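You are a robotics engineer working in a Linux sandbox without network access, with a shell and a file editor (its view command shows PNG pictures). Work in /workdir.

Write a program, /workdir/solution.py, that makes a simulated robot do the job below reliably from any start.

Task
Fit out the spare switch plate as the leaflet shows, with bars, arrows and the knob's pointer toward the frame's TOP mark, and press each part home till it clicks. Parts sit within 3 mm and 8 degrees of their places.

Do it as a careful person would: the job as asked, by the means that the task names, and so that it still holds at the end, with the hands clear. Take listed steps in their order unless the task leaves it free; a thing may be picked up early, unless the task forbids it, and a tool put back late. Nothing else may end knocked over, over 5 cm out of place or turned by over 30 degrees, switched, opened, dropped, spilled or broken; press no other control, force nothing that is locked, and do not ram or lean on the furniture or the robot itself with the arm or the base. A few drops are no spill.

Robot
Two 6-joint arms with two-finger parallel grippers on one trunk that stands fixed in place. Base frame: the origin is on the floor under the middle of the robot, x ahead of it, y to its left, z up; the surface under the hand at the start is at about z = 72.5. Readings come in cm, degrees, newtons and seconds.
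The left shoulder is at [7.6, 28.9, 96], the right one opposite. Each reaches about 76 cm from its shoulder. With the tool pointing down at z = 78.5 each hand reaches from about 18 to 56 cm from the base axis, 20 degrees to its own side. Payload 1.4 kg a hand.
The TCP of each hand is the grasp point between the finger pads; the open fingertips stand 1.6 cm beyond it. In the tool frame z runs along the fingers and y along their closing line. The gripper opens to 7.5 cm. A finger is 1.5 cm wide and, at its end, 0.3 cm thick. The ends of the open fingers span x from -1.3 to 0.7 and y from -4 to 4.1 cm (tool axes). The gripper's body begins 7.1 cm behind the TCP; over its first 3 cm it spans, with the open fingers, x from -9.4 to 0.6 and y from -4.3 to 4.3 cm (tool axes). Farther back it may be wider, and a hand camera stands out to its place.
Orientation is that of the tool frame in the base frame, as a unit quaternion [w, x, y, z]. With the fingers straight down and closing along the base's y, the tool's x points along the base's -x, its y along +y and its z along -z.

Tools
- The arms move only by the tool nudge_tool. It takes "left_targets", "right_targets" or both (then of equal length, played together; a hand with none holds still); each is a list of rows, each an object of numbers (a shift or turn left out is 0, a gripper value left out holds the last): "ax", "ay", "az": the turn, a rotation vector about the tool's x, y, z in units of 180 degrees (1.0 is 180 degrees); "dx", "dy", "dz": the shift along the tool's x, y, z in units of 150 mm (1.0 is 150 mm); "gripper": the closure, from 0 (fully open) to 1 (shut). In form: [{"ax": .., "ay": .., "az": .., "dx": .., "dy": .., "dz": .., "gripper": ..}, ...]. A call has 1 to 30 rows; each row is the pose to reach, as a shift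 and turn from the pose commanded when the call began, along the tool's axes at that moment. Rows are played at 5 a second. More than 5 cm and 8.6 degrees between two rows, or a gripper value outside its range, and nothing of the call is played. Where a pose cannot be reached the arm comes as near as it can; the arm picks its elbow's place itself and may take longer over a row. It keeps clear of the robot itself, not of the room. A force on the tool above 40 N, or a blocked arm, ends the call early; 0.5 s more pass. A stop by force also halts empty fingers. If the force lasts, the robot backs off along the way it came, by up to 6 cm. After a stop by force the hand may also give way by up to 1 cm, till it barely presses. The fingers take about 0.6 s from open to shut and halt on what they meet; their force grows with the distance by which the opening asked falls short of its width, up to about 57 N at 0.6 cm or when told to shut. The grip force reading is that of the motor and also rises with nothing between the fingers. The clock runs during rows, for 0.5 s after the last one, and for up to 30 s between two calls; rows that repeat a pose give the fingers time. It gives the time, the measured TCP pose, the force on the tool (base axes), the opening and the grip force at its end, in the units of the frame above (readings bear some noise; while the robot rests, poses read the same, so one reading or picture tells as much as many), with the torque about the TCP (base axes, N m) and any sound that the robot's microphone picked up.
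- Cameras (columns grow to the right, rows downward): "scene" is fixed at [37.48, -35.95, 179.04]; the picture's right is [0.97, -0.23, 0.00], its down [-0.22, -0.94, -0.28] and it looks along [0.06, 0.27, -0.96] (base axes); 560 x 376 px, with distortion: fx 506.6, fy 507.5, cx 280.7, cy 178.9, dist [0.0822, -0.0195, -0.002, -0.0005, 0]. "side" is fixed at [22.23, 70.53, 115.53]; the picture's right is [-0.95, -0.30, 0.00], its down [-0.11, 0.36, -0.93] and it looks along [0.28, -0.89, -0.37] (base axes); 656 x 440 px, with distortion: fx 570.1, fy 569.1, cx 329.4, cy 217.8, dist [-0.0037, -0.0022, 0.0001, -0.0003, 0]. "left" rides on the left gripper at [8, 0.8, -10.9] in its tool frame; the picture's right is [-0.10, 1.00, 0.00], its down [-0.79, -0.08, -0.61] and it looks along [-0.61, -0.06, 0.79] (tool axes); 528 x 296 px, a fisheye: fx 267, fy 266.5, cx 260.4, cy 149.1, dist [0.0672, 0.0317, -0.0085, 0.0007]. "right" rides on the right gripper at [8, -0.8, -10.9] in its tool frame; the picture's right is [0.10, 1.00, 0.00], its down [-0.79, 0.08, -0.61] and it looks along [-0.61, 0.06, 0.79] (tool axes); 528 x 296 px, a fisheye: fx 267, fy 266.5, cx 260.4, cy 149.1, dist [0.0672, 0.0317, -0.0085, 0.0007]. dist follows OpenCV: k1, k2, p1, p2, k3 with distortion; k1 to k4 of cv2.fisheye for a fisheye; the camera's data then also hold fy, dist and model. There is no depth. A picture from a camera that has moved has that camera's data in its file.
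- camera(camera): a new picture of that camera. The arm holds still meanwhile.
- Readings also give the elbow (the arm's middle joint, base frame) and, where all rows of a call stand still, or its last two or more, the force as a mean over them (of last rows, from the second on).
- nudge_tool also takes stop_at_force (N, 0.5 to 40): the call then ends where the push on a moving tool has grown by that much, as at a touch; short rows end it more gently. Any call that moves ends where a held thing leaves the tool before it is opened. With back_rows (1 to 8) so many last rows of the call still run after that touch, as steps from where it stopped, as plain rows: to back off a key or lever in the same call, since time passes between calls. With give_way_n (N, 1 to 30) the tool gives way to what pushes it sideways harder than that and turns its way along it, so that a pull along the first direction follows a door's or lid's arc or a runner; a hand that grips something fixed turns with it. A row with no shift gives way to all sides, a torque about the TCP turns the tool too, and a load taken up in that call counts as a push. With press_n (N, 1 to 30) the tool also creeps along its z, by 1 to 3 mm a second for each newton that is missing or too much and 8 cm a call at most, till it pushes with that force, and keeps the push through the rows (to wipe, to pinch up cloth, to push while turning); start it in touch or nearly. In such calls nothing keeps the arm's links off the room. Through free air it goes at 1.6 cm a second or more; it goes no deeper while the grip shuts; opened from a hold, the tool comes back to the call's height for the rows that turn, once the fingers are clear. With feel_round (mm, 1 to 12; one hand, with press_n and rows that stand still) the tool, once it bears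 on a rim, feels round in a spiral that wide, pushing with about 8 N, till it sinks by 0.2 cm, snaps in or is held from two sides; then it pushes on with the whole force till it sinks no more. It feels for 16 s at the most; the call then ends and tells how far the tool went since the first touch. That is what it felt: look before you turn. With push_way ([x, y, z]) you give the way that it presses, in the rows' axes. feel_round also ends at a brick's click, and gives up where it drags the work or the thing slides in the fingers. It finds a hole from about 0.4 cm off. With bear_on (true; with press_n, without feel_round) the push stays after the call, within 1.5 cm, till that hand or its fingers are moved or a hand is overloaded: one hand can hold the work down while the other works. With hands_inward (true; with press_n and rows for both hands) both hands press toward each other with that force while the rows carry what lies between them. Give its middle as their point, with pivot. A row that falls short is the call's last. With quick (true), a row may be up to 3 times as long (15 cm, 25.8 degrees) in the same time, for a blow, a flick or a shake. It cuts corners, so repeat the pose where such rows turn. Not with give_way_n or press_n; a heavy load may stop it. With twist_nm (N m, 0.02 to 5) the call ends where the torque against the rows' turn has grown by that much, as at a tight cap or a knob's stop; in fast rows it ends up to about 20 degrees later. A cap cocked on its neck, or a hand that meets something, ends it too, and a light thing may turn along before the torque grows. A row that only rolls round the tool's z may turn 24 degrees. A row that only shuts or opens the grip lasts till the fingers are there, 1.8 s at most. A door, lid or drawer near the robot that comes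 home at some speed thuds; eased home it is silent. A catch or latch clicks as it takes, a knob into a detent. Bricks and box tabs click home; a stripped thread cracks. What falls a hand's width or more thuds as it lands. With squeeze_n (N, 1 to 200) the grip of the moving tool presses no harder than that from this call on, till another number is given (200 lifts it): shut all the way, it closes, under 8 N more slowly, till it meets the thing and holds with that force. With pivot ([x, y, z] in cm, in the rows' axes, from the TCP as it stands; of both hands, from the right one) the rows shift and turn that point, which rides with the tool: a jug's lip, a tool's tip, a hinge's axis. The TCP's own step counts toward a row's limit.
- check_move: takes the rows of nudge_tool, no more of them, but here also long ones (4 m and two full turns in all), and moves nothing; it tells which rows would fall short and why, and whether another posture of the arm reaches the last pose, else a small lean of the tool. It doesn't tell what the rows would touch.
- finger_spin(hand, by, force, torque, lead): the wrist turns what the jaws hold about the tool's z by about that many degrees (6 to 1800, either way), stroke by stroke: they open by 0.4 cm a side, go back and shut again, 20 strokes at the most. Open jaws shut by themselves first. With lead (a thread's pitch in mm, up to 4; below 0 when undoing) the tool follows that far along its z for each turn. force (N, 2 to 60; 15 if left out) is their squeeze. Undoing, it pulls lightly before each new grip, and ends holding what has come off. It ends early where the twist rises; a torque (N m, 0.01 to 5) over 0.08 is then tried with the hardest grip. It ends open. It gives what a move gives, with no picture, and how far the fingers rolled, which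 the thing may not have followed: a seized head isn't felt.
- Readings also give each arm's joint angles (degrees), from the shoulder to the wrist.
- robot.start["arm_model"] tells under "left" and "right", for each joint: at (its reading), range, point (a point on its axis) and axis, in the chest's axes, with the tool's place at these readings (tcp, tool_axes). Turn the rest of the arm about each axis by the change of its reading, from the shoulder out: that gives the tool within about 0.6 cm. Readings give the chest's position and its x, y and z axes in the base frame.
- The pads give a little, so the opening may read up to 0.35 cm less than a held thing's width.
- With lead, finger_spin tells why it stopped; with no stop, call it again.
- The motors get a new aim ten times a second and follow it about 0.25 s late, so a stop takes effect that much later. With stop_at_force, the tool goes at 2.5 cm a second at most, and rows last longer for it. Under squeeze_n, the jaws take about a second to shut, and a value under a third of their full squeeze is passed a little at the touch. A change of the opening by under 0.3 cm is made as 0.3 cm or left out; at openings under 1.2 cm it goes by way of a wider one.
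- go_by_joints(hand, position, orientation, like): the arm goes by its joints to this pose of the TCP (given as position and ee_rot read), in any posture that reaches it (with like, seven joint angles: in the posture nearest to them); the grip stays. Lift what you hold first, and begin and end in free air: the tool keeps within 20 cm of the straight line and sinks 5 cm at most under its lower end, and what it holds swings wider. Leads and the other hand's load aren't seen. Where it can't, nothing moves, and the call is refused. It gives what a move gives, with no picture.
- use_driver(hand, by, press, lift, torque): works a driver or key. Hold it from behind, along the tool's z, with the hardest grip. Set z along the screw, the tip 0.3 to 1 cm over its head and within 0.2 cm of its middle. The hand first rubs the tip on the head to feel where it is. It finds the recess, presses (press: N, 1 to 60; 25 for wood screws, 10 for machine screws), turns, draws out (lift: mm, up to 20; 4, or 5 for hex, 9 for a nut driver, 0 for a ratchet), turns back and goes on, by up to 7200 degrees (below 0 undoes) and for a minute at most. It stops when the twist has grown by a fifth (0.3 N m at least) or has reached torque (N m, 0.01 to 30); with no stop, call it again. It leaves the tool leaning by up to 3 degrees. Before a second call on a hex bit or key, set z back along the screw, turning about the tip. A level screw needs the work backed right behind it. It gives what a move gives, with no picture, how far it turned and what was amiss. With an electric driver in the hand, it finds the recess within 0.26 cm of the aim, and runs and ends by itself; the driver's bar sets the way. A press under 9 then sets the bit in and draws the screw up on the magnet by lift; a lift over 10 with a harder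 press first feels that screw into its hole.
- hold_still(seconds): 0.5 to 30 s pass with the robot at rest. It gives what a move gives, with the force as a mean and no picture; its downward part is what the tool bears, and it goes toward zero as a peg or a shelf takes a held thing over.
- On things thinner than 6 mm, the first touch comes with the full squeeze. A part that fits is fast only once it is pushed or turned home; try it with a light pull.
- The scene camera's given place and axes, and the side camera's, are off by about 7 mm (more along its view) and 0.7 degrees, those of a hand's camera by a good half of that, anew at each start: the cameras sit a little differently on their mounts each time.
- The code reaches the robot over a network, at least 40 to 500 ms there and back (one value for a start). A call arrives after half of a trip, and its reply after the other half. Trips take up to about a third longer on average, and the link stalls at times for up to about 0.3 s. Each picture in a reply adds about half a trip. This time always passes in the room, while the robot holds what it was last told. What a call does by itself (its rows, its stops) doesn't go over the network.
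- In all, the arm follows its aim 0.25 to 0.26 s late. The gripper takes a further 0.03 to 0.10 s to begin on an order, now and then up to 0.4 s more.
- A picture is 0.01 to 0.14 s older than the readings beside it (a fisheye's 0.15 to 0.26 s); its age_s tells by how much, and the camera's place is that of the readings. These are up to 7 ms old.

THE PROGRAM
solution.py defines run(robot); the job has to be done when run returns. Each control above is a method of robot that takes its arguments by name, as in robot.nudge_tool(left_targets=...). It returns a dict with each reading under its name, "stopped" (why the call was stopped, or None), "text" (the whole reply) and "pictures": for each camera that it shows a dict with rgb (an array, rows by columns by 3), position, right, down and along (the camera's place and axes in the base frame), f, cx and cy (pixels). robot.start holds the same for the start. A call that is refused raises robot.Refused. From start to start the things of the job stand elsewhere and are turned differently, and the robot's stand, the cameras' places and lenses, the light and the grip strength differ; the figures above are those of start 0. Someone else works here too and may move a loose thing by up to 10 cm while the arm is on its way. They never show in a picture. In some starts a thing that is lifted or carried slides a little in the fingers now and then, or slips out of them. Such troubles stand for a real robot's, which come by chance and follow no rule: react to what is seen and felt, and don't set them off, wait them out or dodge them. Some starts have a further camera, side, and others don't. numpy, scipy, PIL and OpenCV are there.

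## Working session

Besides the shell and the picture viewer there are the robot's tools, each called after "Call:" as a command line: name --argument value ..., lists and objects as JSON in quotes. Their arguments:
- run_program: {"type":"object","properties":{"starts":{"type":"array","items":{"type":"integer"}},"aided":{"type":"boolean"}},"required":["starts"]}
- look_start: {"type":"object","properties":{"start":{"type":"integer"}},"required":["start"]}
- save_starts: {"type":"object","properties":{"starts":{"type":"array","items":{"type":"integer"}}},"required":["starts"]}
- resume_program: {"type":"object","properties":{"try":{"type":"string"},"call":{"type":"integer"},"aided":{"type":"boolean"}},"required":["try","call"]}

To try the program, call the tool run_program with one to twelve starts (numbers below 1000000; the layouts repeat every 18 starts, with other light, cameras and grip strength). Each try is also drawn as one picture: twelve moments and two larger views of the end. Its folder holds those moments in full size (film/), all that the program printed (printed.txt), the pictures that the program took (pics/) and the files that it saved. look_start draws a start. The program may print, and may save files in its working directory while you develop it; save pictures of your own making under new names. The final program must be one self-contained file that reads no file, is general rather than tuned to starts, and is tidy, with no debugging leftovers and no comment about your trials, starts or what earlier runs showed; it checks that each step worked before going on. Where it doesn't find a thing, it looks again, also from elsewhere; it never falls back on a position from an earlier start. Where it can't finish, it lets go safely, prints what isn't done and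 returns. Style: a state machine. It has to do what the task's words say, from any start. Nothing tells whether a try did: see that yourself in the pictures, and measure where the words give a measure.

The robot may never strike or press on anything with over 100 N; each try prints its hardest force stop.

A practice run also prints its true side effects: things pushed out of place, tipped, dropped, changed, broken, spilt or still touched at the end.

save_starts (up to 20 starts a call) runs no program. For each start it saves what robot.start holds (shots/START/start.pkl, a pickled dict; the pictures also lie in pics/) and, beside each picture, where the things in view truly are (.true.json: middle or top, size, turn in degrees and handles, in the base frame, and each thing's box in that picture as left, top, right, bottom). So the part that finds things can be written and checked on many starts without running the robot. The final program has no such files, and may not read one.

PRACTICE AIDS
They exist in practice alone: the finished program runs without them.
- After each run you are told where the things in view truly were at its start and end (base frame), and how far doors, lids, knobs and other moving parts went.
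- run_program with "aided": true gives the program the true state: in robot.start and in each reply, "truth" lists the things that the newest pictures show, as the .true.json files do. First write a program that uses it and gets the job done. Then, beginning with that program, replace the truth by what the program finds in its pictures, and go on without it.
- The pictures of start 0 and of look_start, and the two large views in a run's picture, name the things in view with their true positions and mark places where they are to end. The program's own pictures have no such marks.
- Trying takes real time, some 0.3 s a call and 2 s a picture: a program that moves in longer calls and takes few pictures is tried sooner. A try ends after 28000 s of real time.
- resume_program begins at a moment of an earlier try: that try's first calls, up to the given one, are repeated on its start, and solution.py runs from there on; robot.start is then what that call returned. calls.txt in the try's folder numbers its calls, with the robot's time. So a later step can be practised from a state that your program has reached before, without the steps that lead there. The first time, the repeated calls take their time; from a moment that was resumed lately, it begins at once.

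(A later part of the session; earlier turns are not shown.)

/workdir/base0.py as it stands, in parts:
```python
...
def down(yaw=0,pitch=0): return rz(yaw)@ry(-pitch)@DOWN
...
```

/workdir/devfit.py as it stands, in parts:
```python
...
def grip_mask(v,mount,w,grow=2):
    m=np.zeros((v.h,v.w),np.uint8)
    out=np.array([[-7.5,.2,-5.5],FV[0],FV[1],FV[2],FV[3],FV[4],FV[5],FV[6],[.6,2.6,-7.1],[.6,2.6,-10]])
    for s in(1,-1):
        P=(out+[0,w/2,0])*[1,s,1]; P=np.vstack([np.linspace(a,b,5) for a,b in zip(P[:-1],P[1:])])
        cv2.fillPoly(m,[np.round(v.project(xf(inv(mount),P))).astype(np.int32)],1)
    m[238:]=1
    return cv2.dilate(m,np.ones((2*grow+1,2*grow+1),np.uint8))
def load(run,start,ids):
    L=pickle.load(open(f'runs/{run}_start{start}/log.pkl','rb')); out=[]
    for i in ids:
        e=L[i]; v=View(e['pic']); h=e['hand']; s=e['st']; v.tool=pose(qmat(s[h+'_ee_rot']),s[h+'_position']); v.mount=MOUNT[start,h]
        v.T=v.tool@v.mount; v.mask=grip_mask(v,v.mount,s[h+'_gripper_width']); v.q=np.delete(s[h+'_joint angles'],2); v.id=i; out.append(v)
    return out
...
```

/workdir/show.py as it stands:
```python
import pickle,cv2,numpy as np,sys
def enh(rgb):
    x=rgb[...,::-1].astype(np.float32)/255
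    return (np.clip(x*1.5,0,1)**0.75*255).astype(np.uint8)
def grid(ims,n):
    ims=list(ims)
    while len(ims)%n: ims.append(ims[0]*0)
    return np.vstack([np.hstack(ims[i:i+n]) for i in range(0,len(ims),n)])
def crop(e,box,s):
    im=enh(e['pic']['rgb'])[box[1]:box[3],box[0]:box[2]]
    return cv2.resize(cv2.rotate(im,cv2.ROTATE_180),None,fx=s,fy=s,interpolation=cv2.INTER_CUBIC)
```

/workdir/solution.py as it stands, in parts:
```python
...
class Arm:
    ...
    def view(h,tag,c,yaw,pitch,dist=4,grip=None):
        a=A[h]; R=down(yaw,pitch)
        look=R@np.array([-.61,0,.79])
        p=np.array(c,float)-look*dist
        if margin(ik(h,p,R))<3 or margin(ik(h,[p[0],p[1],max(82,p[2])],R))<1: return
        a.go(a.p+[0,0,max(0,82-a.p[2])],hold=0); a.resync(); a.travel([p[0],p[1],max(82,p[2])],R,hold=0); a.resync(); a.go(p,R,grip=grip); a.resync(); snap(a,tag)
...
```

View /workdir/v/a.png

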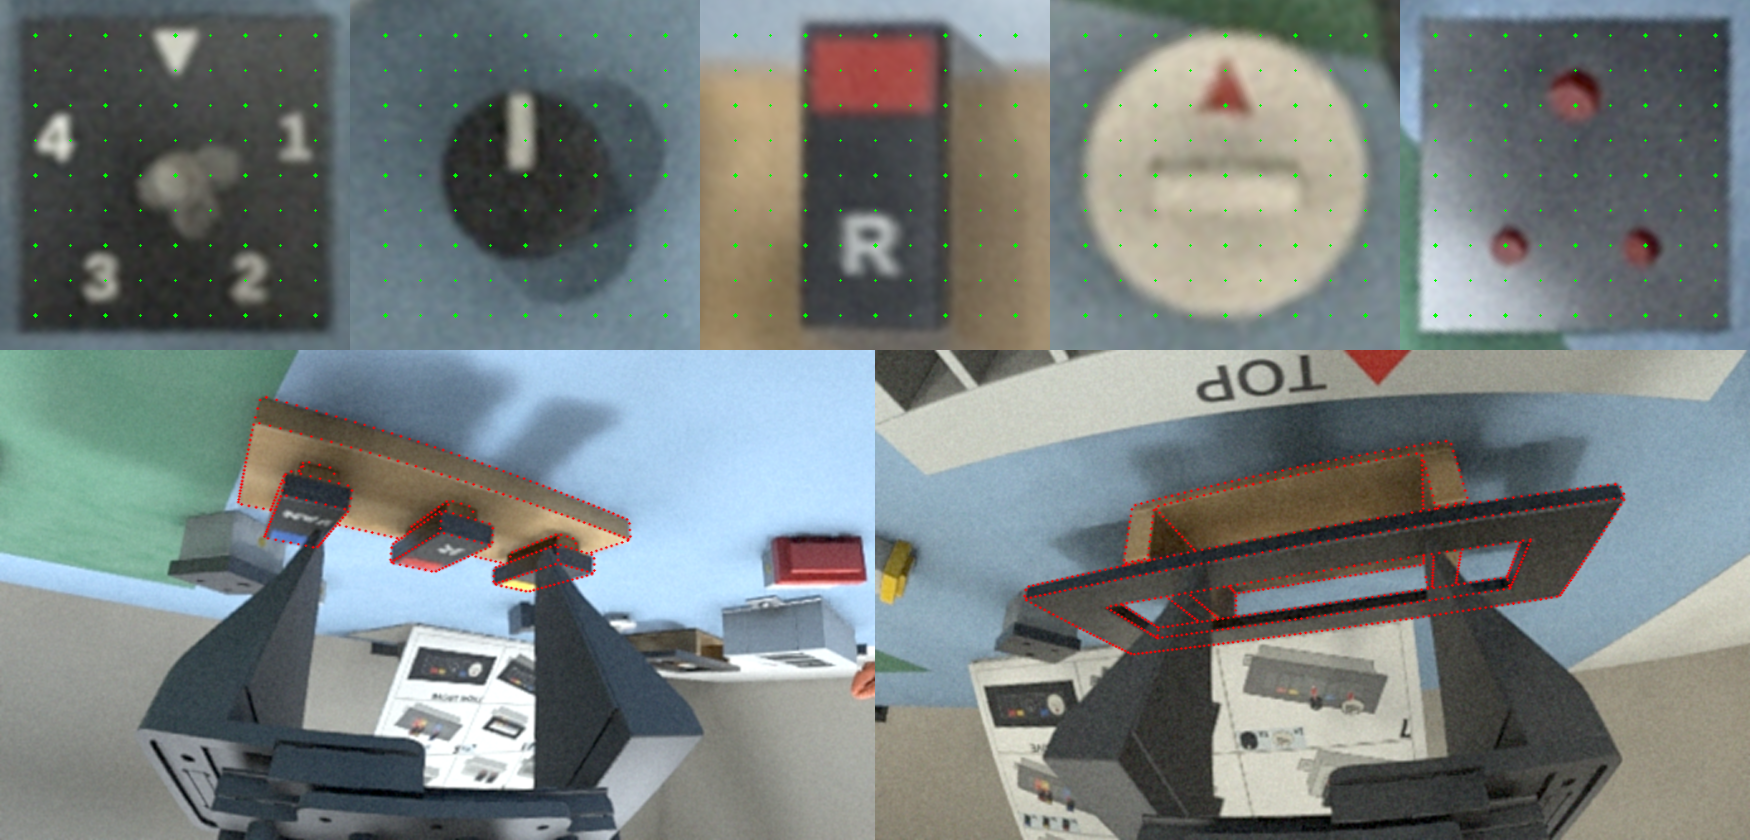

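```bash
cd /workdir; mkdir -p src; cat > src/p1.py <<'E'
"""Fits out the spare switch plate, part by part, in the order of the leaflet.

Every part is a known solid. The scene camera finds it, a hand camera measures it by its edges,
a planner chooses the grips (with set-downs where it has to be stood up, turned or handed over),
and it is steered into its place by sight and pressed till it clicks.
Lengths are in cm, poses are 4 x 4 matrices. A part's own y points to TOP and its z out of its face.
"""
import itertools

import cv2
import numpy as np
from scipy.spatial import ConvexHull
from scipy.spatial.transform import Rotation

TABLE = 72.5
UP = np.array([0.0, 0.0, 1.0])


# ---------------------------------------------------------------- poses

def pose(R=None, p=(0, 0, 0)):
    T = np.eye(4)
    if R is not None:
        T[:3, :3] = R
    T[:3, 3] = p
    return T


def shift(x=0.0, y=0.0, z=0.0):
    return pose(p=(x, y, z))


def inv(T):
    out = np.zeros_like(T)
    out[..., :3, :3] = np.swapaxes(T[..., :3, :3], -1, -2)
    out[..., :3, 3:] = -out[..., :3, :3] @ T[..., :3, 3:]
    out[..., 3, 3] = 1
    return out


def xf(T, points):
    return np.asarray(points) @ T[:3, :3].T + T[:3, 3]


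def unit(v):
    return v / np.maximum(np.linalg.norm(v, axis=-1, keepdims=True), 1e-12)


def rot(vector):
    return cv2.Rodrigues(np.asarray(vector, float))[0]


def rotvec(R):
    return Rotation.from_matrix(R).as_rotvec()


def turn(axis, degrees):
    """Pose that turns about x, y or z; an array of angles gives an array of poses."""
    a = np.radians(degrees)
    i, j = {'x': (1, 2), 'y': (2, 0), 'z': (0, 1)}[axis]
    T = np.tile(np.eye(4), np.shape(a) + (1, 1))
    T[..., i, i] = T[..., j, j] = np.cos(a)
    T[..., j, i] = np.sin(a)
    T[..., i, j] = -np.sin(a)
    return T


def twist(x):
    """Pose of a shift and a rotation vector."""
    return pose(rot(x[3:]), x[:3])


def between(A, B):
    """Shift and rotation vector that lead from A to B, in A's axes."""
    D = inv(A) @ B
    return np.r_[D[:3, 3], rotvec(D[:3, :3])]


def apart(A, B):
    """Distance and angle (degrees) between two poses."""
    d = between(A, B)
    return np.linalg.norm(d[:3]), np.degrees(np.linalg.norm(d[3:]))


def align(a, b):
    """Smallest rotation that takes the direction a to b."""
    axis = np.cross(a, b)
    if np.linalg.norm(axis) < 1e-9:
        return np.eye(3) if np.dot(a, b) > 0 else rot(np.pi * unit(np.cross(a, [1, 0.01, 0])))
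    return rot(unit(axis) * np.arctan2(np.linalg.norm(axis), np.dot(a, b)))


def about(point, R):
    """Pose that turns by R about a point."""
    return pose(R, point - R @ point)


def sigmas(*values):
    """Information matrix of three lengths and three angles (degrees)."""
    return np.diag(np.r_[values[:3], np.radians(values[3:])] ** -2.0)


# ---------------------------------------------------------------- shapes

def prism(outline, z0, z1):
    return np.array([[x, y, z] for x, y in outline for z in (z0, z1)], float)


def box(width, length, z0, z1, x=0.0, y=0.0):
    return prism([(x + a * width / 2, y + b * length / 2) for a in (-1, 1) for b in (-1, 1)], z0, z1)


def disc(radius, z0, z1, x=0.0, y=0.0, sides=16):
    a = np.arange(sides) * 2 * np.pi / sides
    radius *= 2 / (1 + np.cos(np.pi / sides))
    return prism(np.c_[x + radius * np.cos(a), y + radius * np.sin(a)], z0, z1)


def arrow(width, y0, y1, z, x=0.0):
    return prism([(x - width / 2, y0), (x + width / 2, y0), (x, y1)], z, z + 0.003)


def ring(outer, inner, z0, z1):
    (L, W), (l, w) = outer, inner
    return ([box(L, (W - w) / 2, z0, z1, y=s * (W + w) / 4) for s in (1, -1)]
            + [box((L - l) / 2, w, z0, z1, x=s * (L + l) / 4) for s in (1, -1)])


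class Shape:
    """Convex solids, each with its material, and points along their edges."""

    def __init__(self, solids, spacing=0.15):
        self.solids = solids
        self.materials = np.array([material for _, material in solids])
        self.corners = np.vstack([corners for corners, _ in solids])
        self.low, self.high = self.corners.min(0), self.corners.max(0)
        self.centre = (self.low + self.high) / 2
        self.radius = np.linalg.norm(self.corners - self.centre, axis=1).max()
        planes, first, edges, self.boxes = [], [], [], []
        for k, (corners, _) in enumerate(solids):
            hull = ConvexHull(corners)
            normals = hull.equations[:, :3]
            first.append(len(planes))
            planes += list(hull.equations[np.unique(hull.equations.round(4) + 0.0, axis=0, return_index=True)[1]])
            if np.ptp(corners, axis=0).min() > 0.1:
                self.boxes.append((corners.min(0), corners.max(0)))
            for i, c in itertools.product(range(len(normals)), range(3)):
                j = hull.neighbors[i, c]
                a, b = corners[np.delete(hull.simplices[i], c)]
                length = np.linalg.norm(b - a)
                if j > i and normals[i] @ normals[j] < 0.9999 and length > 0.06:
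                    n = max(1, round(length / spacing))
                    edges += [np.r_[a + (b - a) * (t + 0.5) / n, (b - a) / length, normals[i], normals[j], k]
                              for t in range(n)]
        self.planes, self.first, edges = np.array(planes), np.array(first), np.array(edges)
        self.edge, self.along, self.normals = edges[:, :3], edges[:, 3:6], edges[:, 6:12].reshape(-1, 2, 3)
        self.owner = edges[:, 12].astype(int)

    def cast(self, origin, rays):
        """Distance, solid and face normal that each ray meets first."""
        slope = rays @ self.planes[:, :3].T
        t = -(self.planes[:, :3] @ origin + self.planes[:, 3]) / np.where(np.abs(slope) < 1e-9, 1e-9, slope)
        entries = np.where(slope <= -1e-9, t, -1e9)
        enter = np.maximum.reduceat(entries, self.first, axis=1)
        leave = np.minimum.reduceat(np.where(slope > -1e-9, t, 1e9), self.first, axis=1)
        enter = np.where((enter < leave) & (enter > 0), enter, 1e9)
        depth = enter.min(1)
        return depth, enter.argmin(1), self.planes[np.abs(entries - depth[:, None]).argmin(1), :3]

    def resting(self, down):
        """Pose in which the shape lies on the plane z = 0, on the face of its hull that looks most toward down."""
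        hull = ConvexHull(self.corners)
        face = hull.equations[(hull.equations[:, :3] @ np.array(down, float)).argmax()]
        R = align(face[:3], -UP)
        middle = R @ self.centre
        return pose(R, (-middle[0], -middle[1], -face[3]))
E
cat > src/p1b.py <<'E'


# ---------------------------------------------------------------- the things of the job

BAY = 2.25
FRAME_TOP = 3.55
BODY = 2.4
FACE = 3.2
BOSS = 3.6
SEAT = FRAME_TOP - BODY
HOLES = [(0.0, 1.16, 0.34), (-0.94, -1.0, 0.265), (0.94, -1.0, 0.265)]
DIAL = [(0.0, 1.85, 0.2), (1.72, 0.55, 0.2), (1.06, -1.46, 0.2), (-1.06, -1.46, 0.2), (-1.72, 0.55, 0.2)]


def module(bays, body, face):
    return [(box(bays * BAY - 0.45, 3.8, 0, BODY), body), (box(bays * BAY - 0.06, 4.5, BODY, FACE), face)]


def switch(colour):
    return Shape(module(1, 'grey', colour) + [(box(1.3, 3.55, FACE, BOSS), colour)])


def rocker(colour):
    return Shape([(box(2.14, 4.4, 0, 0.8), 'black'), (box(1.8, 1.08, 0.8, 0.803, y=1.41), colour)])


SHAPES = {
    'frame': Shape([(wall, 'frame') for wall in ring((20.4, 7.95), (17.7, 3.92), 0, FRAME_TOP)]
                   + [(box(0.3, 3.92, 0, FRAME_TOP, x=k * BAY), 'frame') for k in (-2, -1, 1, 2, 3)]
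                   + [(box(17.7, 3.92, 0, 0.1), 'frame'), (arrow(1.37, 2.7, 3.66, FRAME_TOP, x=-1.49), 'red')], 0.25),
    'leaflet': Shape([(xf(turn('x', 59), box(42, 30.5, 0, 0.2, y=15.25)), 'paper')], 1.5),
    'rest': Shape([(box(13.2, 9.2, 0, 0.4), 'wood')] + [(box(1.2, 9.2, 0.4, 2.8, x=x), 'wood') for x in (-6, 6)], 0.3),
    'board': Shape([(box(15, 6.4, 0, 0.9), 'wood')] + [(box(1.05, 3.3, 0.9, 2.1, x=x), 'wood') for x in (-5.2, 0, 5.2)],
                   0.3),
    'cover': Shape([(rail, 'black') for rail in ring((24.5, 8.9), (18.25, 4.65), 0, 0.6)], 0.25),
    'socket': Shape(module(2, 'grey', 'black') + [(disc(r, FACE, FACE + 0.003, x, y, 12), 'hole') for x, y, r in HOLES]),
    'regulator': Shape(module(2, 'grey', 'black') + [(disc(0.3, FACE, 4.05, sides=12), 'grey'),
                                                     (arrow(0.68, 2.08, 1.42, FACE), 'white')]),
    'blank': Shape(module(1, 'black', 'black')),
    'knob': Shape([(disc(1.2, 0, 1.5, sides=32), 'black'), (box(0.35, 1.1, 1.5, 1.53, y=0.6), 'white')]),
    'guard': Shape([(disc(2.0, 0.7, 1.0, sides=40), 'white'), (box(2.1, 0.55, 1.0, 2.1), 'white'),
                    (arrow(0.75, 0.85, 1.7, 1.0), 'red')]
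                   + [(disc(r - 0.06, 0, 0.7, x, y, 8), 'white') for x, y, r in HOLES]),
    **{colour + ' switch': switch(colour) for colour in ('blue', 'yellow', 'red')},
    **{colour + ' rocker': rocker(colour) for colour in ('blue', 'yellow', 'red')},
}
E
cat > src/p2.py <<'E'


# ---------------------------------------------------------------- pictures and edges

class View:
    """A picture with its lens. T is the camera's pose; hidden marks the pixels that the robot covers."""

    def __init__(self, picture):
        self.image = np.asarray(picture['rgb'], np.float32)
        self.size = np.array(self.image.shape[1::-1])
        self.focal = np.array([picture['f'], picture.get('fy', picture['f'])])
        self.middle = np.array([picture['cx'], picture['cy']])
        self.dist = np.array(picture.get('dist', np.zeros(5)), float)
        self.fisheye = picture.get('model') == 'fisheye'
        axes = np.array([picture['right'], picture['down'], picture['along']], float).T
        self.T = pose(Rotation.from_matrix(axes).as_matrix(), picture['position'])
        self.hidden = np.zeros(self.image.shape[:2], np.uint8)
        self.odds = None

    def project(self, X):
        """Pixels of points given in the camera's axes."""
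        k = self.dist
        if self.fisheye:
            r = np.hypot(X[..., 0], X[..., 1]) + 1e-9
            a = np.minimum(np.arctan2(r, X[..., 2]), 1.5)
            b = a * a
            scale = a * (1 + b * (k[0] + b * (k[1] + b * (k[2] + b * k[3])))) / r
            return X[..., :2] * scale[..., None] * self.focal + self.middle
        x, y = np.moveaxis(np.clip(X[..., :2] / np.maximum(X[..., 2:], 1e-3), -1.3, 1.3), -1, 0)
        b = x * x + y * y
        gain = 1 + b * (k[0] + b * (k[1] + b * k[4]))
        bent = [x * gain + 2 * k[2] * x * y + k[3] * (b + 2 * x * x), y * gain + k[2] * (b + 2 * y * y) + 2 * k[3] * x * y]
        return np.stack(bent, -1) * self.focal + self.middle

    def pixels(self, points):
        return self.project(xf(inv(self.T), points))

    def rays(self, pixels):
        K = np.array([[self.focal[0], 0, self.middle[0]], [0, self.focal[1], self.middle[1]], [0, 0, 1]])
        undistort = cv2.fisheye.undistortPoints if self.fisheye else cv2.undistortPoints
        flat = undistort(np.asarray(pixels, float).reshape(-1, 1, 2), K, self.dist)[:, 0]
        return unit(np.c_[flat, np.ones(len(flat))])

    def on_plane(self, pixels, z):
        rays = self.rays(pixels) @ self.T[:3, :3].T
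        return self.T[:3, 3] + rays * ((z - self.T[2, 3]) / np.minimum(rays[:, 2], -0.02))[:, None]

    def shows(self, pixels, border=4):
        inside = ((pixels > border) & (pixels < self.size - 1 - border)).all(-1)
        u, v = np.moveaxis(np.clip(pixels, 0, self.size - 1).round().astype(int), -1, 0)
        return inside & (self.hidden[v, u] == 0)

    def colours(self, pixels):
        grid = np.atleast_3d(pixels).reshape(len(pixels), -1, 2).astype(np.float32)
        return cv2.remap(self.image, grid[..., 0], grid[..., 1], cv2.INTER_CUBIC, borderMode=cv2.BORDER_REPLICATE)

    def slopes(self, pixels, normals, reach):
        """Offsets along the normals, and how steeply the colour changes there."""
        offsets = np.arange(-reach - 2.5, reach + 2.51, 0.5)
        across = normals[:, ::-1] * [1, -1]
        profile = np.mean([self.colours((pixels + t * across)[:, None] + offsets[:, None] * normals[:, None])
                           for t in (-1.5, -0.5, 0.5, 1.5)], axis=0)
        x = np.arange(-4, 5) * 0.5
        kernel = x * np.exp(-x * x / 1.28)
        slope = cv2.filter2D(profile, -1, (kernel / (kernel @ x))[None].astype(np.float32))
        return offsets[4:-4], np.linalg.norm(slope[:, 4:-4], axis=2)

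    def edges(self, pixels, normals, reach):
        """Offset and strength of the likeliest edge along each normal."""
        offsets, steep = self.slopes(pixels, normals, reach)
        peak = (steep[:, 1:-1] >= steep[:, :-2]) & (steep[:, 1:-1] > steep[:, 2:])
        j = (peak * np.sqrt(steep[:, 1:-1]) * np.exp(-0.75 * (offsets[1:-1] / reach) ** 2)).argmax(1) + 1
        rows = np.arange(len(pixels))
        a, b, c = steep[rows, j - 1], steep[rows, j], steep[rows, j + 1]
        found = peak[rows, j - 1]
        return offsets[j] + found * 0.25 * (a - c) / np.minimum(a - 2 * b + c, -1e-6), found * b


class Body:
    """A shape at a pose T. With a prior (information on a twist in the given axes) a fit may move it."""

    def __init__(self, shape, T, prior=None, axes=np.eye(3), held=False, measured=True):
        self.shape, self.T, self.prior, self.held, self.measured = shape, T, prior, held, measured
        self.start, self.pivot = T, pose(axes, xf(T, shape.centre))
        self.match, self.points, self.information = 0.0, 0, np.zeros((6, 6))


def first_hits(scene, rays):
    """Distance, body, material and face normal that each ray meets in a list of (shape, pose in the camera)."""
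    depth, body, solid = np.full(len(rays), 1e9), np.full(len(rays), -1), np.zeros(len(rays), int)
    material, normal = np.full(len(rays), 'table', 'U8'), np.zeros((len(rays), 3))
    for i, (shape, T) in enumerate(scene):
        centre = xf(T, shape.centre)
        near = np.flatnonzero(centre @ centre - np.maximum(rays @ centre, 0) ** 2 < shape.radius ** 2)
        if len(near):
            t, k, n = shape.cast(inv(T)[:3, 3], rays[near] @ T[:3, :3])
            first = t < depth[near] - 1e-4
            near, k = near[first], k[first]
            depth[near], body[near], solid[near] = t[first], i, k
            material[near], normal[near] = shape.materials[k], n[first] @ T[:3, :3].T
    return depth, body, solid, material, normal


def visible_edges(view, scene, i, room=2.0):
    """Edge points of scene[i] that the picture shows clear of other edges, and the normals there."""
    shape, T = scene[i]
    facing = ((inv(T)[:3, 3] - shape.edge)[:, None] * shape.normals).sum(2) > 0
    index = np.flatnonzero(facing.any(1))
    X = xf(T, shape.edge[index])
    distance = np.linalg.norm(X, axis=1)
    pixels = view.project(X)
    along = view.project(X + 0.01 * shape.along[index] @ T[:3, :3].T) - pixels
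    keep = view.shows(pixels) & (X[:, 2] > 1) & (np.linalg.norm(along, axis=1) > 0.002 * view.focal[0] / distance)
    index, distance, pixels, normals = index[keep], distance[keep], pixels[keep], unit(along[keep])[:, ::-1] * [-1, 1]
    if not len(index):
        return index, normals
    offsets = np.array([-room, -0.15, 0.15, room])
    hits = first_hits(scene, view.rays((pixels + offsets[:, None, None] * normals).reshape(-1, 2)))
    depth, body, solid, material, normal = [hit.reshape((4, len(index)) + hit.shape[1:]) for hit in hits]
    pixel = distance / view.focal[0]

    def differ(a, b, parallel):
        step = np.abs(depth[a] - depth[b]) > 0.3 + 5 * pixel * abs(offsets[a] - offsets[b])
        bent = (normal[a] * normal[b]).sum(1) < parallel
        return (material[a] != material[b]) | (body[a] != body[b]) | ((body[a] >= 0) & (bent | step))

    own = (body == i) & (solid == shape.owner[index]) & (np.abs(depth - distance) < 0.1 + pixel)
    keep = (own[1] | own[2]) & differ(1, 2, 0.85) & (depth[1:3].min(0) > distance - 0.25 - pixel)
    keep &= ~differ(0, 1, 0.5) & ~differ(2, 3, 0.5)
    return index[keep], normals[keep]


def edge_rows(view, X, normals):
    """How far the edges at the points X (camera axes) move along their normals with a twist of these points."""
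    here = view.project(X)
    g = np.stack([((view.project(X + 0.001 * e) - here) * normals).sum(1) for e in np.eye(3)], 1) / 0.001
    return np.c_[g, np.cross(X, g)]


def adjoint(T):
    """Takes a twist about T's origin, in T's axes, to the axes in which T is given."""
    R, p = T[:3, :3], T[:3, 3]
    return np.block([[R, np.cross(p, R.T).T], [np.zeros((3, 3)), R]])


def fit(view, bodies, camera_prior=None, reaches=(5, 3, 2, 1.5)):
    """Moves the camera and the free bodies till their edges lie on the picture's. Held bodies ride with the camera.

    Each body is left with the share of its edges that were found. Returns what the picture tells of the camera's pose.
    """
    free = [body for body in bodies if body.prior is not None]
    start = view.T
    prior = np.zeros((6 + 6 * len(free),) * 2)
    for k, information in enumerate([1e10 * np.eye(6) if camera_prior is None else camera_prior] + [b.prior for b in free]):
        prior[6 * k:6 * k + 6, 6 * k:6 * k + 6] = information
    x = np.zeros(len(prior))
    for k, body in enumerate(free, 1):
        x[6 * k:6 * k + 6] = between(body.pivot, body.T @ inv(body.start) @ body.pivot)

    def to_camera(body):
        return inv(start if body.held else view.T)

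    for reach in reaches:
        scene = [(body.shape, to_camera(body) @ body.T) for body in bodies]
        found = []
        for i, body in enumerate(bodies):
            body.match, body.points = 0.0, 0
            index, normals = visible_edges(view, scene, i) if body.measured else ([], [])
            if len(index) > 3:
                pixels = view.project(xf(scene[i][1], body.shape.edge[index]))
                offset, strength = view.edges(pixels, normals, reach)
                weight = np.clip((strength - 2.5) / 10, 0, 1) ** 2
                found.append((body, body.shape.edge[index], pixels + offset[:, None] * normals, normals, weight))
        for scale in (0.7 * reach, 0.4 * reach, 0.3 * reach):
            H, b = np.zeros_like(prior), np.zeros(len(x))
            for body, points, targets, normals, weight in found:
                X = xf(to_camera(body) @ body.T, points)
                error = ((targets - view.project(X)) * normals).sum(1)
                rows, J = edge_rows(view, X, normals), np.zeros((len(X), len(x)))
                if not body.held:
                    J[:, :6] = -rows
                w = weight / (1 + (error / scale) ** 2) ** 2 / 0.6 ** 2
                if body.prior is not None:
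                    k = 6 + 6 * free.index(body)
                    J[:, k:k + 6] = rows @ adjoint(to_camera(body) @ body.pivot @ pose(p=x[k:k + 3]))
                    body.information = J[:, k:k + 6].T @ (w[:, None] * J[:, k:k + 6])
                H, b = H + J.T @ (w[:, None] * J), b + J.T @ (w * error)
                body.match, body.points = np.mean((np.abs(error) < 0.8) & (weight > 0.01)), len(X)
            x += np.linalg.solve(H + prior, b - prior @ x)
            view.T = start @ twist(x[:6])
            for k, body in enumerate(free, 1):
                body.T = body.pivot @ twist(x[6 * k:6 * k + 6]) @ inv(body.pivot) @ body.start
    for body in bodies:
        if body.held:
            body.T = view.T @ inv(start) @ body.T
    return H[:6, :6] - H[:6, 6:] @ np.linalg.solve((H + prior)[6:, 6:], H[6:, :6])
E
cat > dev.py <<'E'
import pickle,json,glob,sys,time
for f in sorted(glob.glob('/workdir/src/p*.py')): exec(compile(open(f).read(),f,'exec'))
np.set_printoptions(precision=3,suppress=True,linewidth=180)
from show import grid
NAMES={'socket module':'socket','fan regulator':'regulator','blank module':'blank','regulator knob':'knob','socket guard':'guard','plate cover':'cover','cover rest':'rest','rocker board':'board'}
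for c in('red','yellow','blue'): NAMES[c+' switch module']=c+' switch'; NAMES[c+' barred rocker']=c+' rocker'
def true_poses(things):
    out={}
    for t in things:
        n=NAMES.get(t['name'])
        if n is None: continue
        T=turn('z',t['yaw'])@turn('y',-t['tilt']); T[:3,3]=np.array(t['centre'])-T[:3,:3]@SHAPES[n].centre+[0,0,-.08 if n=='cover' else 0]; out[n]=T
    if 'board' not in out and 'red rocker' in out: out['board']=out['red rocker']@shift(z=-1.68)
    return out
def truth(start):
    return true_poses([t for f in glob.glob(f'/workdir/shots/{start}/pics/*.true.json') for t in json.load(open(f))['things']])
def shot(i): return pickle.load(open(f'/workdir/shots/{i}/start.pkl','rb'))
def bright(img): return (np.clip(img[...,::-1]/255*1.4,0,1)**.75*255).astype(np.uint8)
def overlay(view,items,scale=2):
    im=cv2.resize(bright(view.image),None,fx=scale,fy=scale,interpolation=cv2.INTER_CUBIC); scene=[(s,inv(view.T)@T) for s,T in items]
    for i,(sh,T) in enumerate(scene):
        idx,n=visible_edges(view,scene,i,.3)
        for u in view.project(xf(T,sh.edge[idx])): cv2.circle(im,tuple(np.round(((u+.5)*scale-.5)*8).astype(int)),6,[(0,0,255),(0,255,0),(255,0,255),(0,255,255)][i%4],-1,cv2.LINE_AA,3)
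    return im
E
cat > colstat.py <<'E'
exec(open('dev.py').read())
import devfit
def label(v,bodies):
    uv=np.stack(np.meshgrid(np.arange(v.size[0]),np.arange(v.size[1])),-1).reshape(-1,2)
    hits=first_hits([(b.shape,inv(v.T)@b.T) for b in bodies],v.rays(uv)); mat=hits[3].copy(); P=v.on_plane(uv,TABLE)
    mat[(mat=='table')&~((P[:,0]>26)&(P[:,0]<70)&(P[:,1]<25)&(P[:,1]>-30))]='other'
    return mat.reshape(v.image.shape[:2]),P.reshape(*v.image.shape[:2],3)
def shiftfit(v,bodies,rng):
    g=cv2.GaussianBlur(v.image,(0,0),1.2); gx=cv2.Sobel(g,-1,1,0)/8; gy=cv2.Sobel(g,-1,0,1)/8; scene=[(b.shape,inv(v.T)@b.T) for b in bodies]; U=[];N=[]
    for i,(s,T) in enumerate(scene):
        idx,n=visible_edges(v,scene,i,.5); U.append(v.project(xf(T,s.edge[idx]))); N.append(n)
    U=np.vstack(U);N=np.vstack(N); c=U.mean(0); best=(-1,)
    for dx in range(-rng,rng+1):
        for dy in range(-rng,rng+1):
            p=np.clip(np.round(U+[dx,dy]).astype(int),0,v.size-1); m=np.linalg.norm(gx[p[:,1],p[:,0]]*N[:,:1]+gy[p[:,1],p[:,0]]*N[:,1:],axis=1)
            best=max(best,(np.minimum(m,10).sum(),dx,dy))
    a,b=v.rays([c,c+best[1:]]); v.T=v.T@pose(align(b,a))
out=[]
for i in range(18):
    s=shot(i); T=truth(i)
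    for c in('scene','left','right'):
        v=View(s['pictures'][c])
        if c!='scene': v.w,v.h=v.size; v.hidden=devfit.grip_mask(v,devfit.MOUNT[i,c],7.49,4)
        T0=v.T; B=[Body(SHAPES[n],t) for n,t in T.items()]
        try: shiftfit(v,B,14 if c=='scene' else 24)
        except Exception as e: continue
        fit(v,B,sigmas(1,1,1,2,2,2),(4,3,2,1.5))
        good=[b.match>.6 and b.points>15 for b in B]
        print(i,c,sum(good),len(B),np.round(apart(T0,v.T),1),end=' | ')
        if sum(good)<3: continue
        lab,P=label(v,B); bad,_=label(v,[b for b,g in zip(B,good) if not g]); lab[(bad!='table')&(bad!='other')]='other'; lab[v.hidden>0]='other'
        out.append((i,c,s['pictures'][c],v.T,v.hidden,lab,P.astype(np.float32)))
pickle.dump(out,open('labels.pkl','wb'))
E
time python3 colstat.py
```

```text
0 scene 14 14 [0.8 0.4] | 0 left 12 14 [0.2 1.2] | 0 right 7 14 [0.8 2.8] | 1 scene 13 13 [0.8 0.9] | 1 left 1 13 [0.4 5.4] | 1 right 12 13 [1.3 3.1] | 2 scene 14 14 [0.9 0.7] | 2 left 9 14 [1.2 3.1] | 2 right 3 14 [1.2 0.9] | 3 scene 12 13 [0.6 0.5] | 3 left 1 13 [1. 3.] | 3 right 1 13 [1.5 1.4] | 4 scene 14 14 [0.2 0.7] | 4 left 2 14 [1.3 3.6] | 4 right 1 14 [1.9 4.7] | 5 scene 14 14 [0.7 0.9] | 5 left 12 14 [0.4 3. ] | 5 right 13 14 [0.6 2.7] | 6 scene 13 14 [0.3 0.8] | 6 left 1 14 [0.8 3.4] | 6 right 10 14 [1.  2.2] | 7 scene 14 14 [0.7 0.4] | 7 left 14 14 [0.5 1.1] | 7 right 1 14 [2.9 4.6] | 8 scene 13 14 [1.  1.4] | 8 left 12 14 [0.8 1.6] | 8 right 9 14 [1.8 1.6] | 9 scene 14 14 [1.  0.5] | 9 left 13 14 [0.9 2.4] | 9 right 7 14 [1.  2.9] | 10 scene 14 14 [2.5 0.3] | 10 left 2 14 [1.3 5.6] | 10 right 3 14 [1.6 2.3] | 11 scene 13 14 [0.7 0.7] | 11 left 8 14 [0.8 1.8] | 11 right 2 14 [1.6 1.7] | 12 scene 14 14 [1.8 1.4] | 12 left 1 14 [0.5 1. ] | 12 right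 9 14 [0.6 2.4] | 13 scene 14 14 [1.1 0.8] | 13 left 9 14 [0.7 2.8] | 13 right 8 14 [0.6 1.7] | 14 scene 14 14 [1.1 0.6] | 14 left 2 14 [0.6 1.4] | 14 right 9 14 [0.5 1.1] | 15 scene 13 14 [1.3 0.5] | 15 left 12 14 [1.4 5.4] | 15 right 9 14 [0.7 3. ] | 16 scene 14 14 [0.9 0.8] | 16 left 9 14 [1.3 4.2] | 16 right 3 14 [1.2 4.1] | 17 scene 14 14 [0.5 0.4] | 17 left 13 14 [1.1 5.5] | 17 right 3 14 [0.6 2.2] | 
real	0m39.579s
user	0m42.055s
sys	0m1.491s
```

```bash
cd /workdir; ls -la . src runs; wc -l src/*.py *.py
```

```text
.:
total 360976
drwxr-xr-x  8 agent agent      4096 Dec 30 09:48 .
drwxr-xr-x 22 root  root       4096 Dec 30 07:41 ..
-rw-r--r--  1 agent agent      4191 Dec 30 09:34 base0.py
-rw-r--r--  1 agent agent      1971 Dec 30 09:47 colstat.py
-rw-r--r--  1 agent agent      1649 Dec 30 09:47 dev.py
-rw-r--r--  1 agent agent      5011 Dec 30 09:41 devfit.py
-rw-r--r--  1 agent agent       694 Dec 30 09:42 f1.py
-rw-r--r--  1 agent agent      3483 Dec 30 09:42 f2.py
-rw-r--r--  1 agent agent      2676 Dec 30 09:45 f3.py
-rw-r--r--  1 agent agent       320 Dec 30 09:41 finger.npy
-rw-r--r--  1 agent agent      2811 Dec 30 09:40 fit_fingers.py
-rw-r--r--  1 agent agent      6898 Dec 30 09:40 geo.py
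-rw-r--r--  1 agent agent       769 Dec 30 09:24 kin_test.py
-rw-r--r--  1 agent agent 369505988 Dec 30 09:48 labels.pkl
-rw-r--r--  1 agent agent      1089 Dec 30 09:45 leaf.py
-rw-r--r--  1 agent agent       644 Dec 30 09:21 mont.py
-rw-r--r--  1 agent agent       553 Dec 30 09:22 mont2.py
-rw-r--r--  1 agent agent      6109 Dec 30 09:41 mounts.pkl
drwxr-xr-x  2 agent agent      4096 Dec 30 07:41 pics
drwxr-xr-x  6 agent agent      4096 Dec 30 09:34 runs
drwxr-xr-x 20 agent agent      4096 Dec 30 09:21 shots
-rw-r--r--  1 agent agent       477 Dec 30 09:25 show.py
-rw-r--r--  1 agent agent      5529 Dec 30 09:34 solution.py
drwxr-xr-x  2 agent agent      4096 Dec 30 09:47 src
drwxr-xr-x  3 agent agent      4096 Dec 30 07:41 start0
drwxr-xr-x  2 agent agent      4096 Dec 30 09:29 v

runs:
total 24
drwxr-xr-x 6 agent agent 4096 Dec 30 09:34 .
drwxr-xr-x 8 agent agent 4096 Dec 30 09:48 ..
drwxr-xr-x 4 agent agent 4096 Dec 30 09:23 002_start0
drwxr-xr-x 4 agent agent 4096 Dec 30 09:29 003_start0
drwxr-xr-x 4 agent agent 4096 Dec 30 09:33 004_start0
drwxr-xr-x 4 agent agent 4096 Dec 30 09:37 005_start12

src:
total 32
drwxr-xr-x 2 agent agent  4096 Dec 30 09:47 .
drwxr-xr-x 8 agent agent  4096 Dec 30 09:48 ..
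-rw-r--r-- 1 agent agent  6471 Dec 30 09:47 p1.py
-rw-r--r-- 1 agent agent  2392 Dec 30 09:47 p1b.py
-rw-r--r-- 1 agent agent 10496 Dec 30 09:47 p2.py
  176 src/p1.py
   46 src/p1b.py
  196 src/p2.py
   83 base0.py
   33 colstat.py
   24 dev.py
   77 devfit.py
   11 f1.py
   39 f2.py
   25 f3.py
   44 fit_fingers.py
  124 geo.py
   17 kin_test.py
   17 leaf.py
   10 mont.py
   10 mont2.py
   11 show.py
  104 solution.py
 1047 total
```

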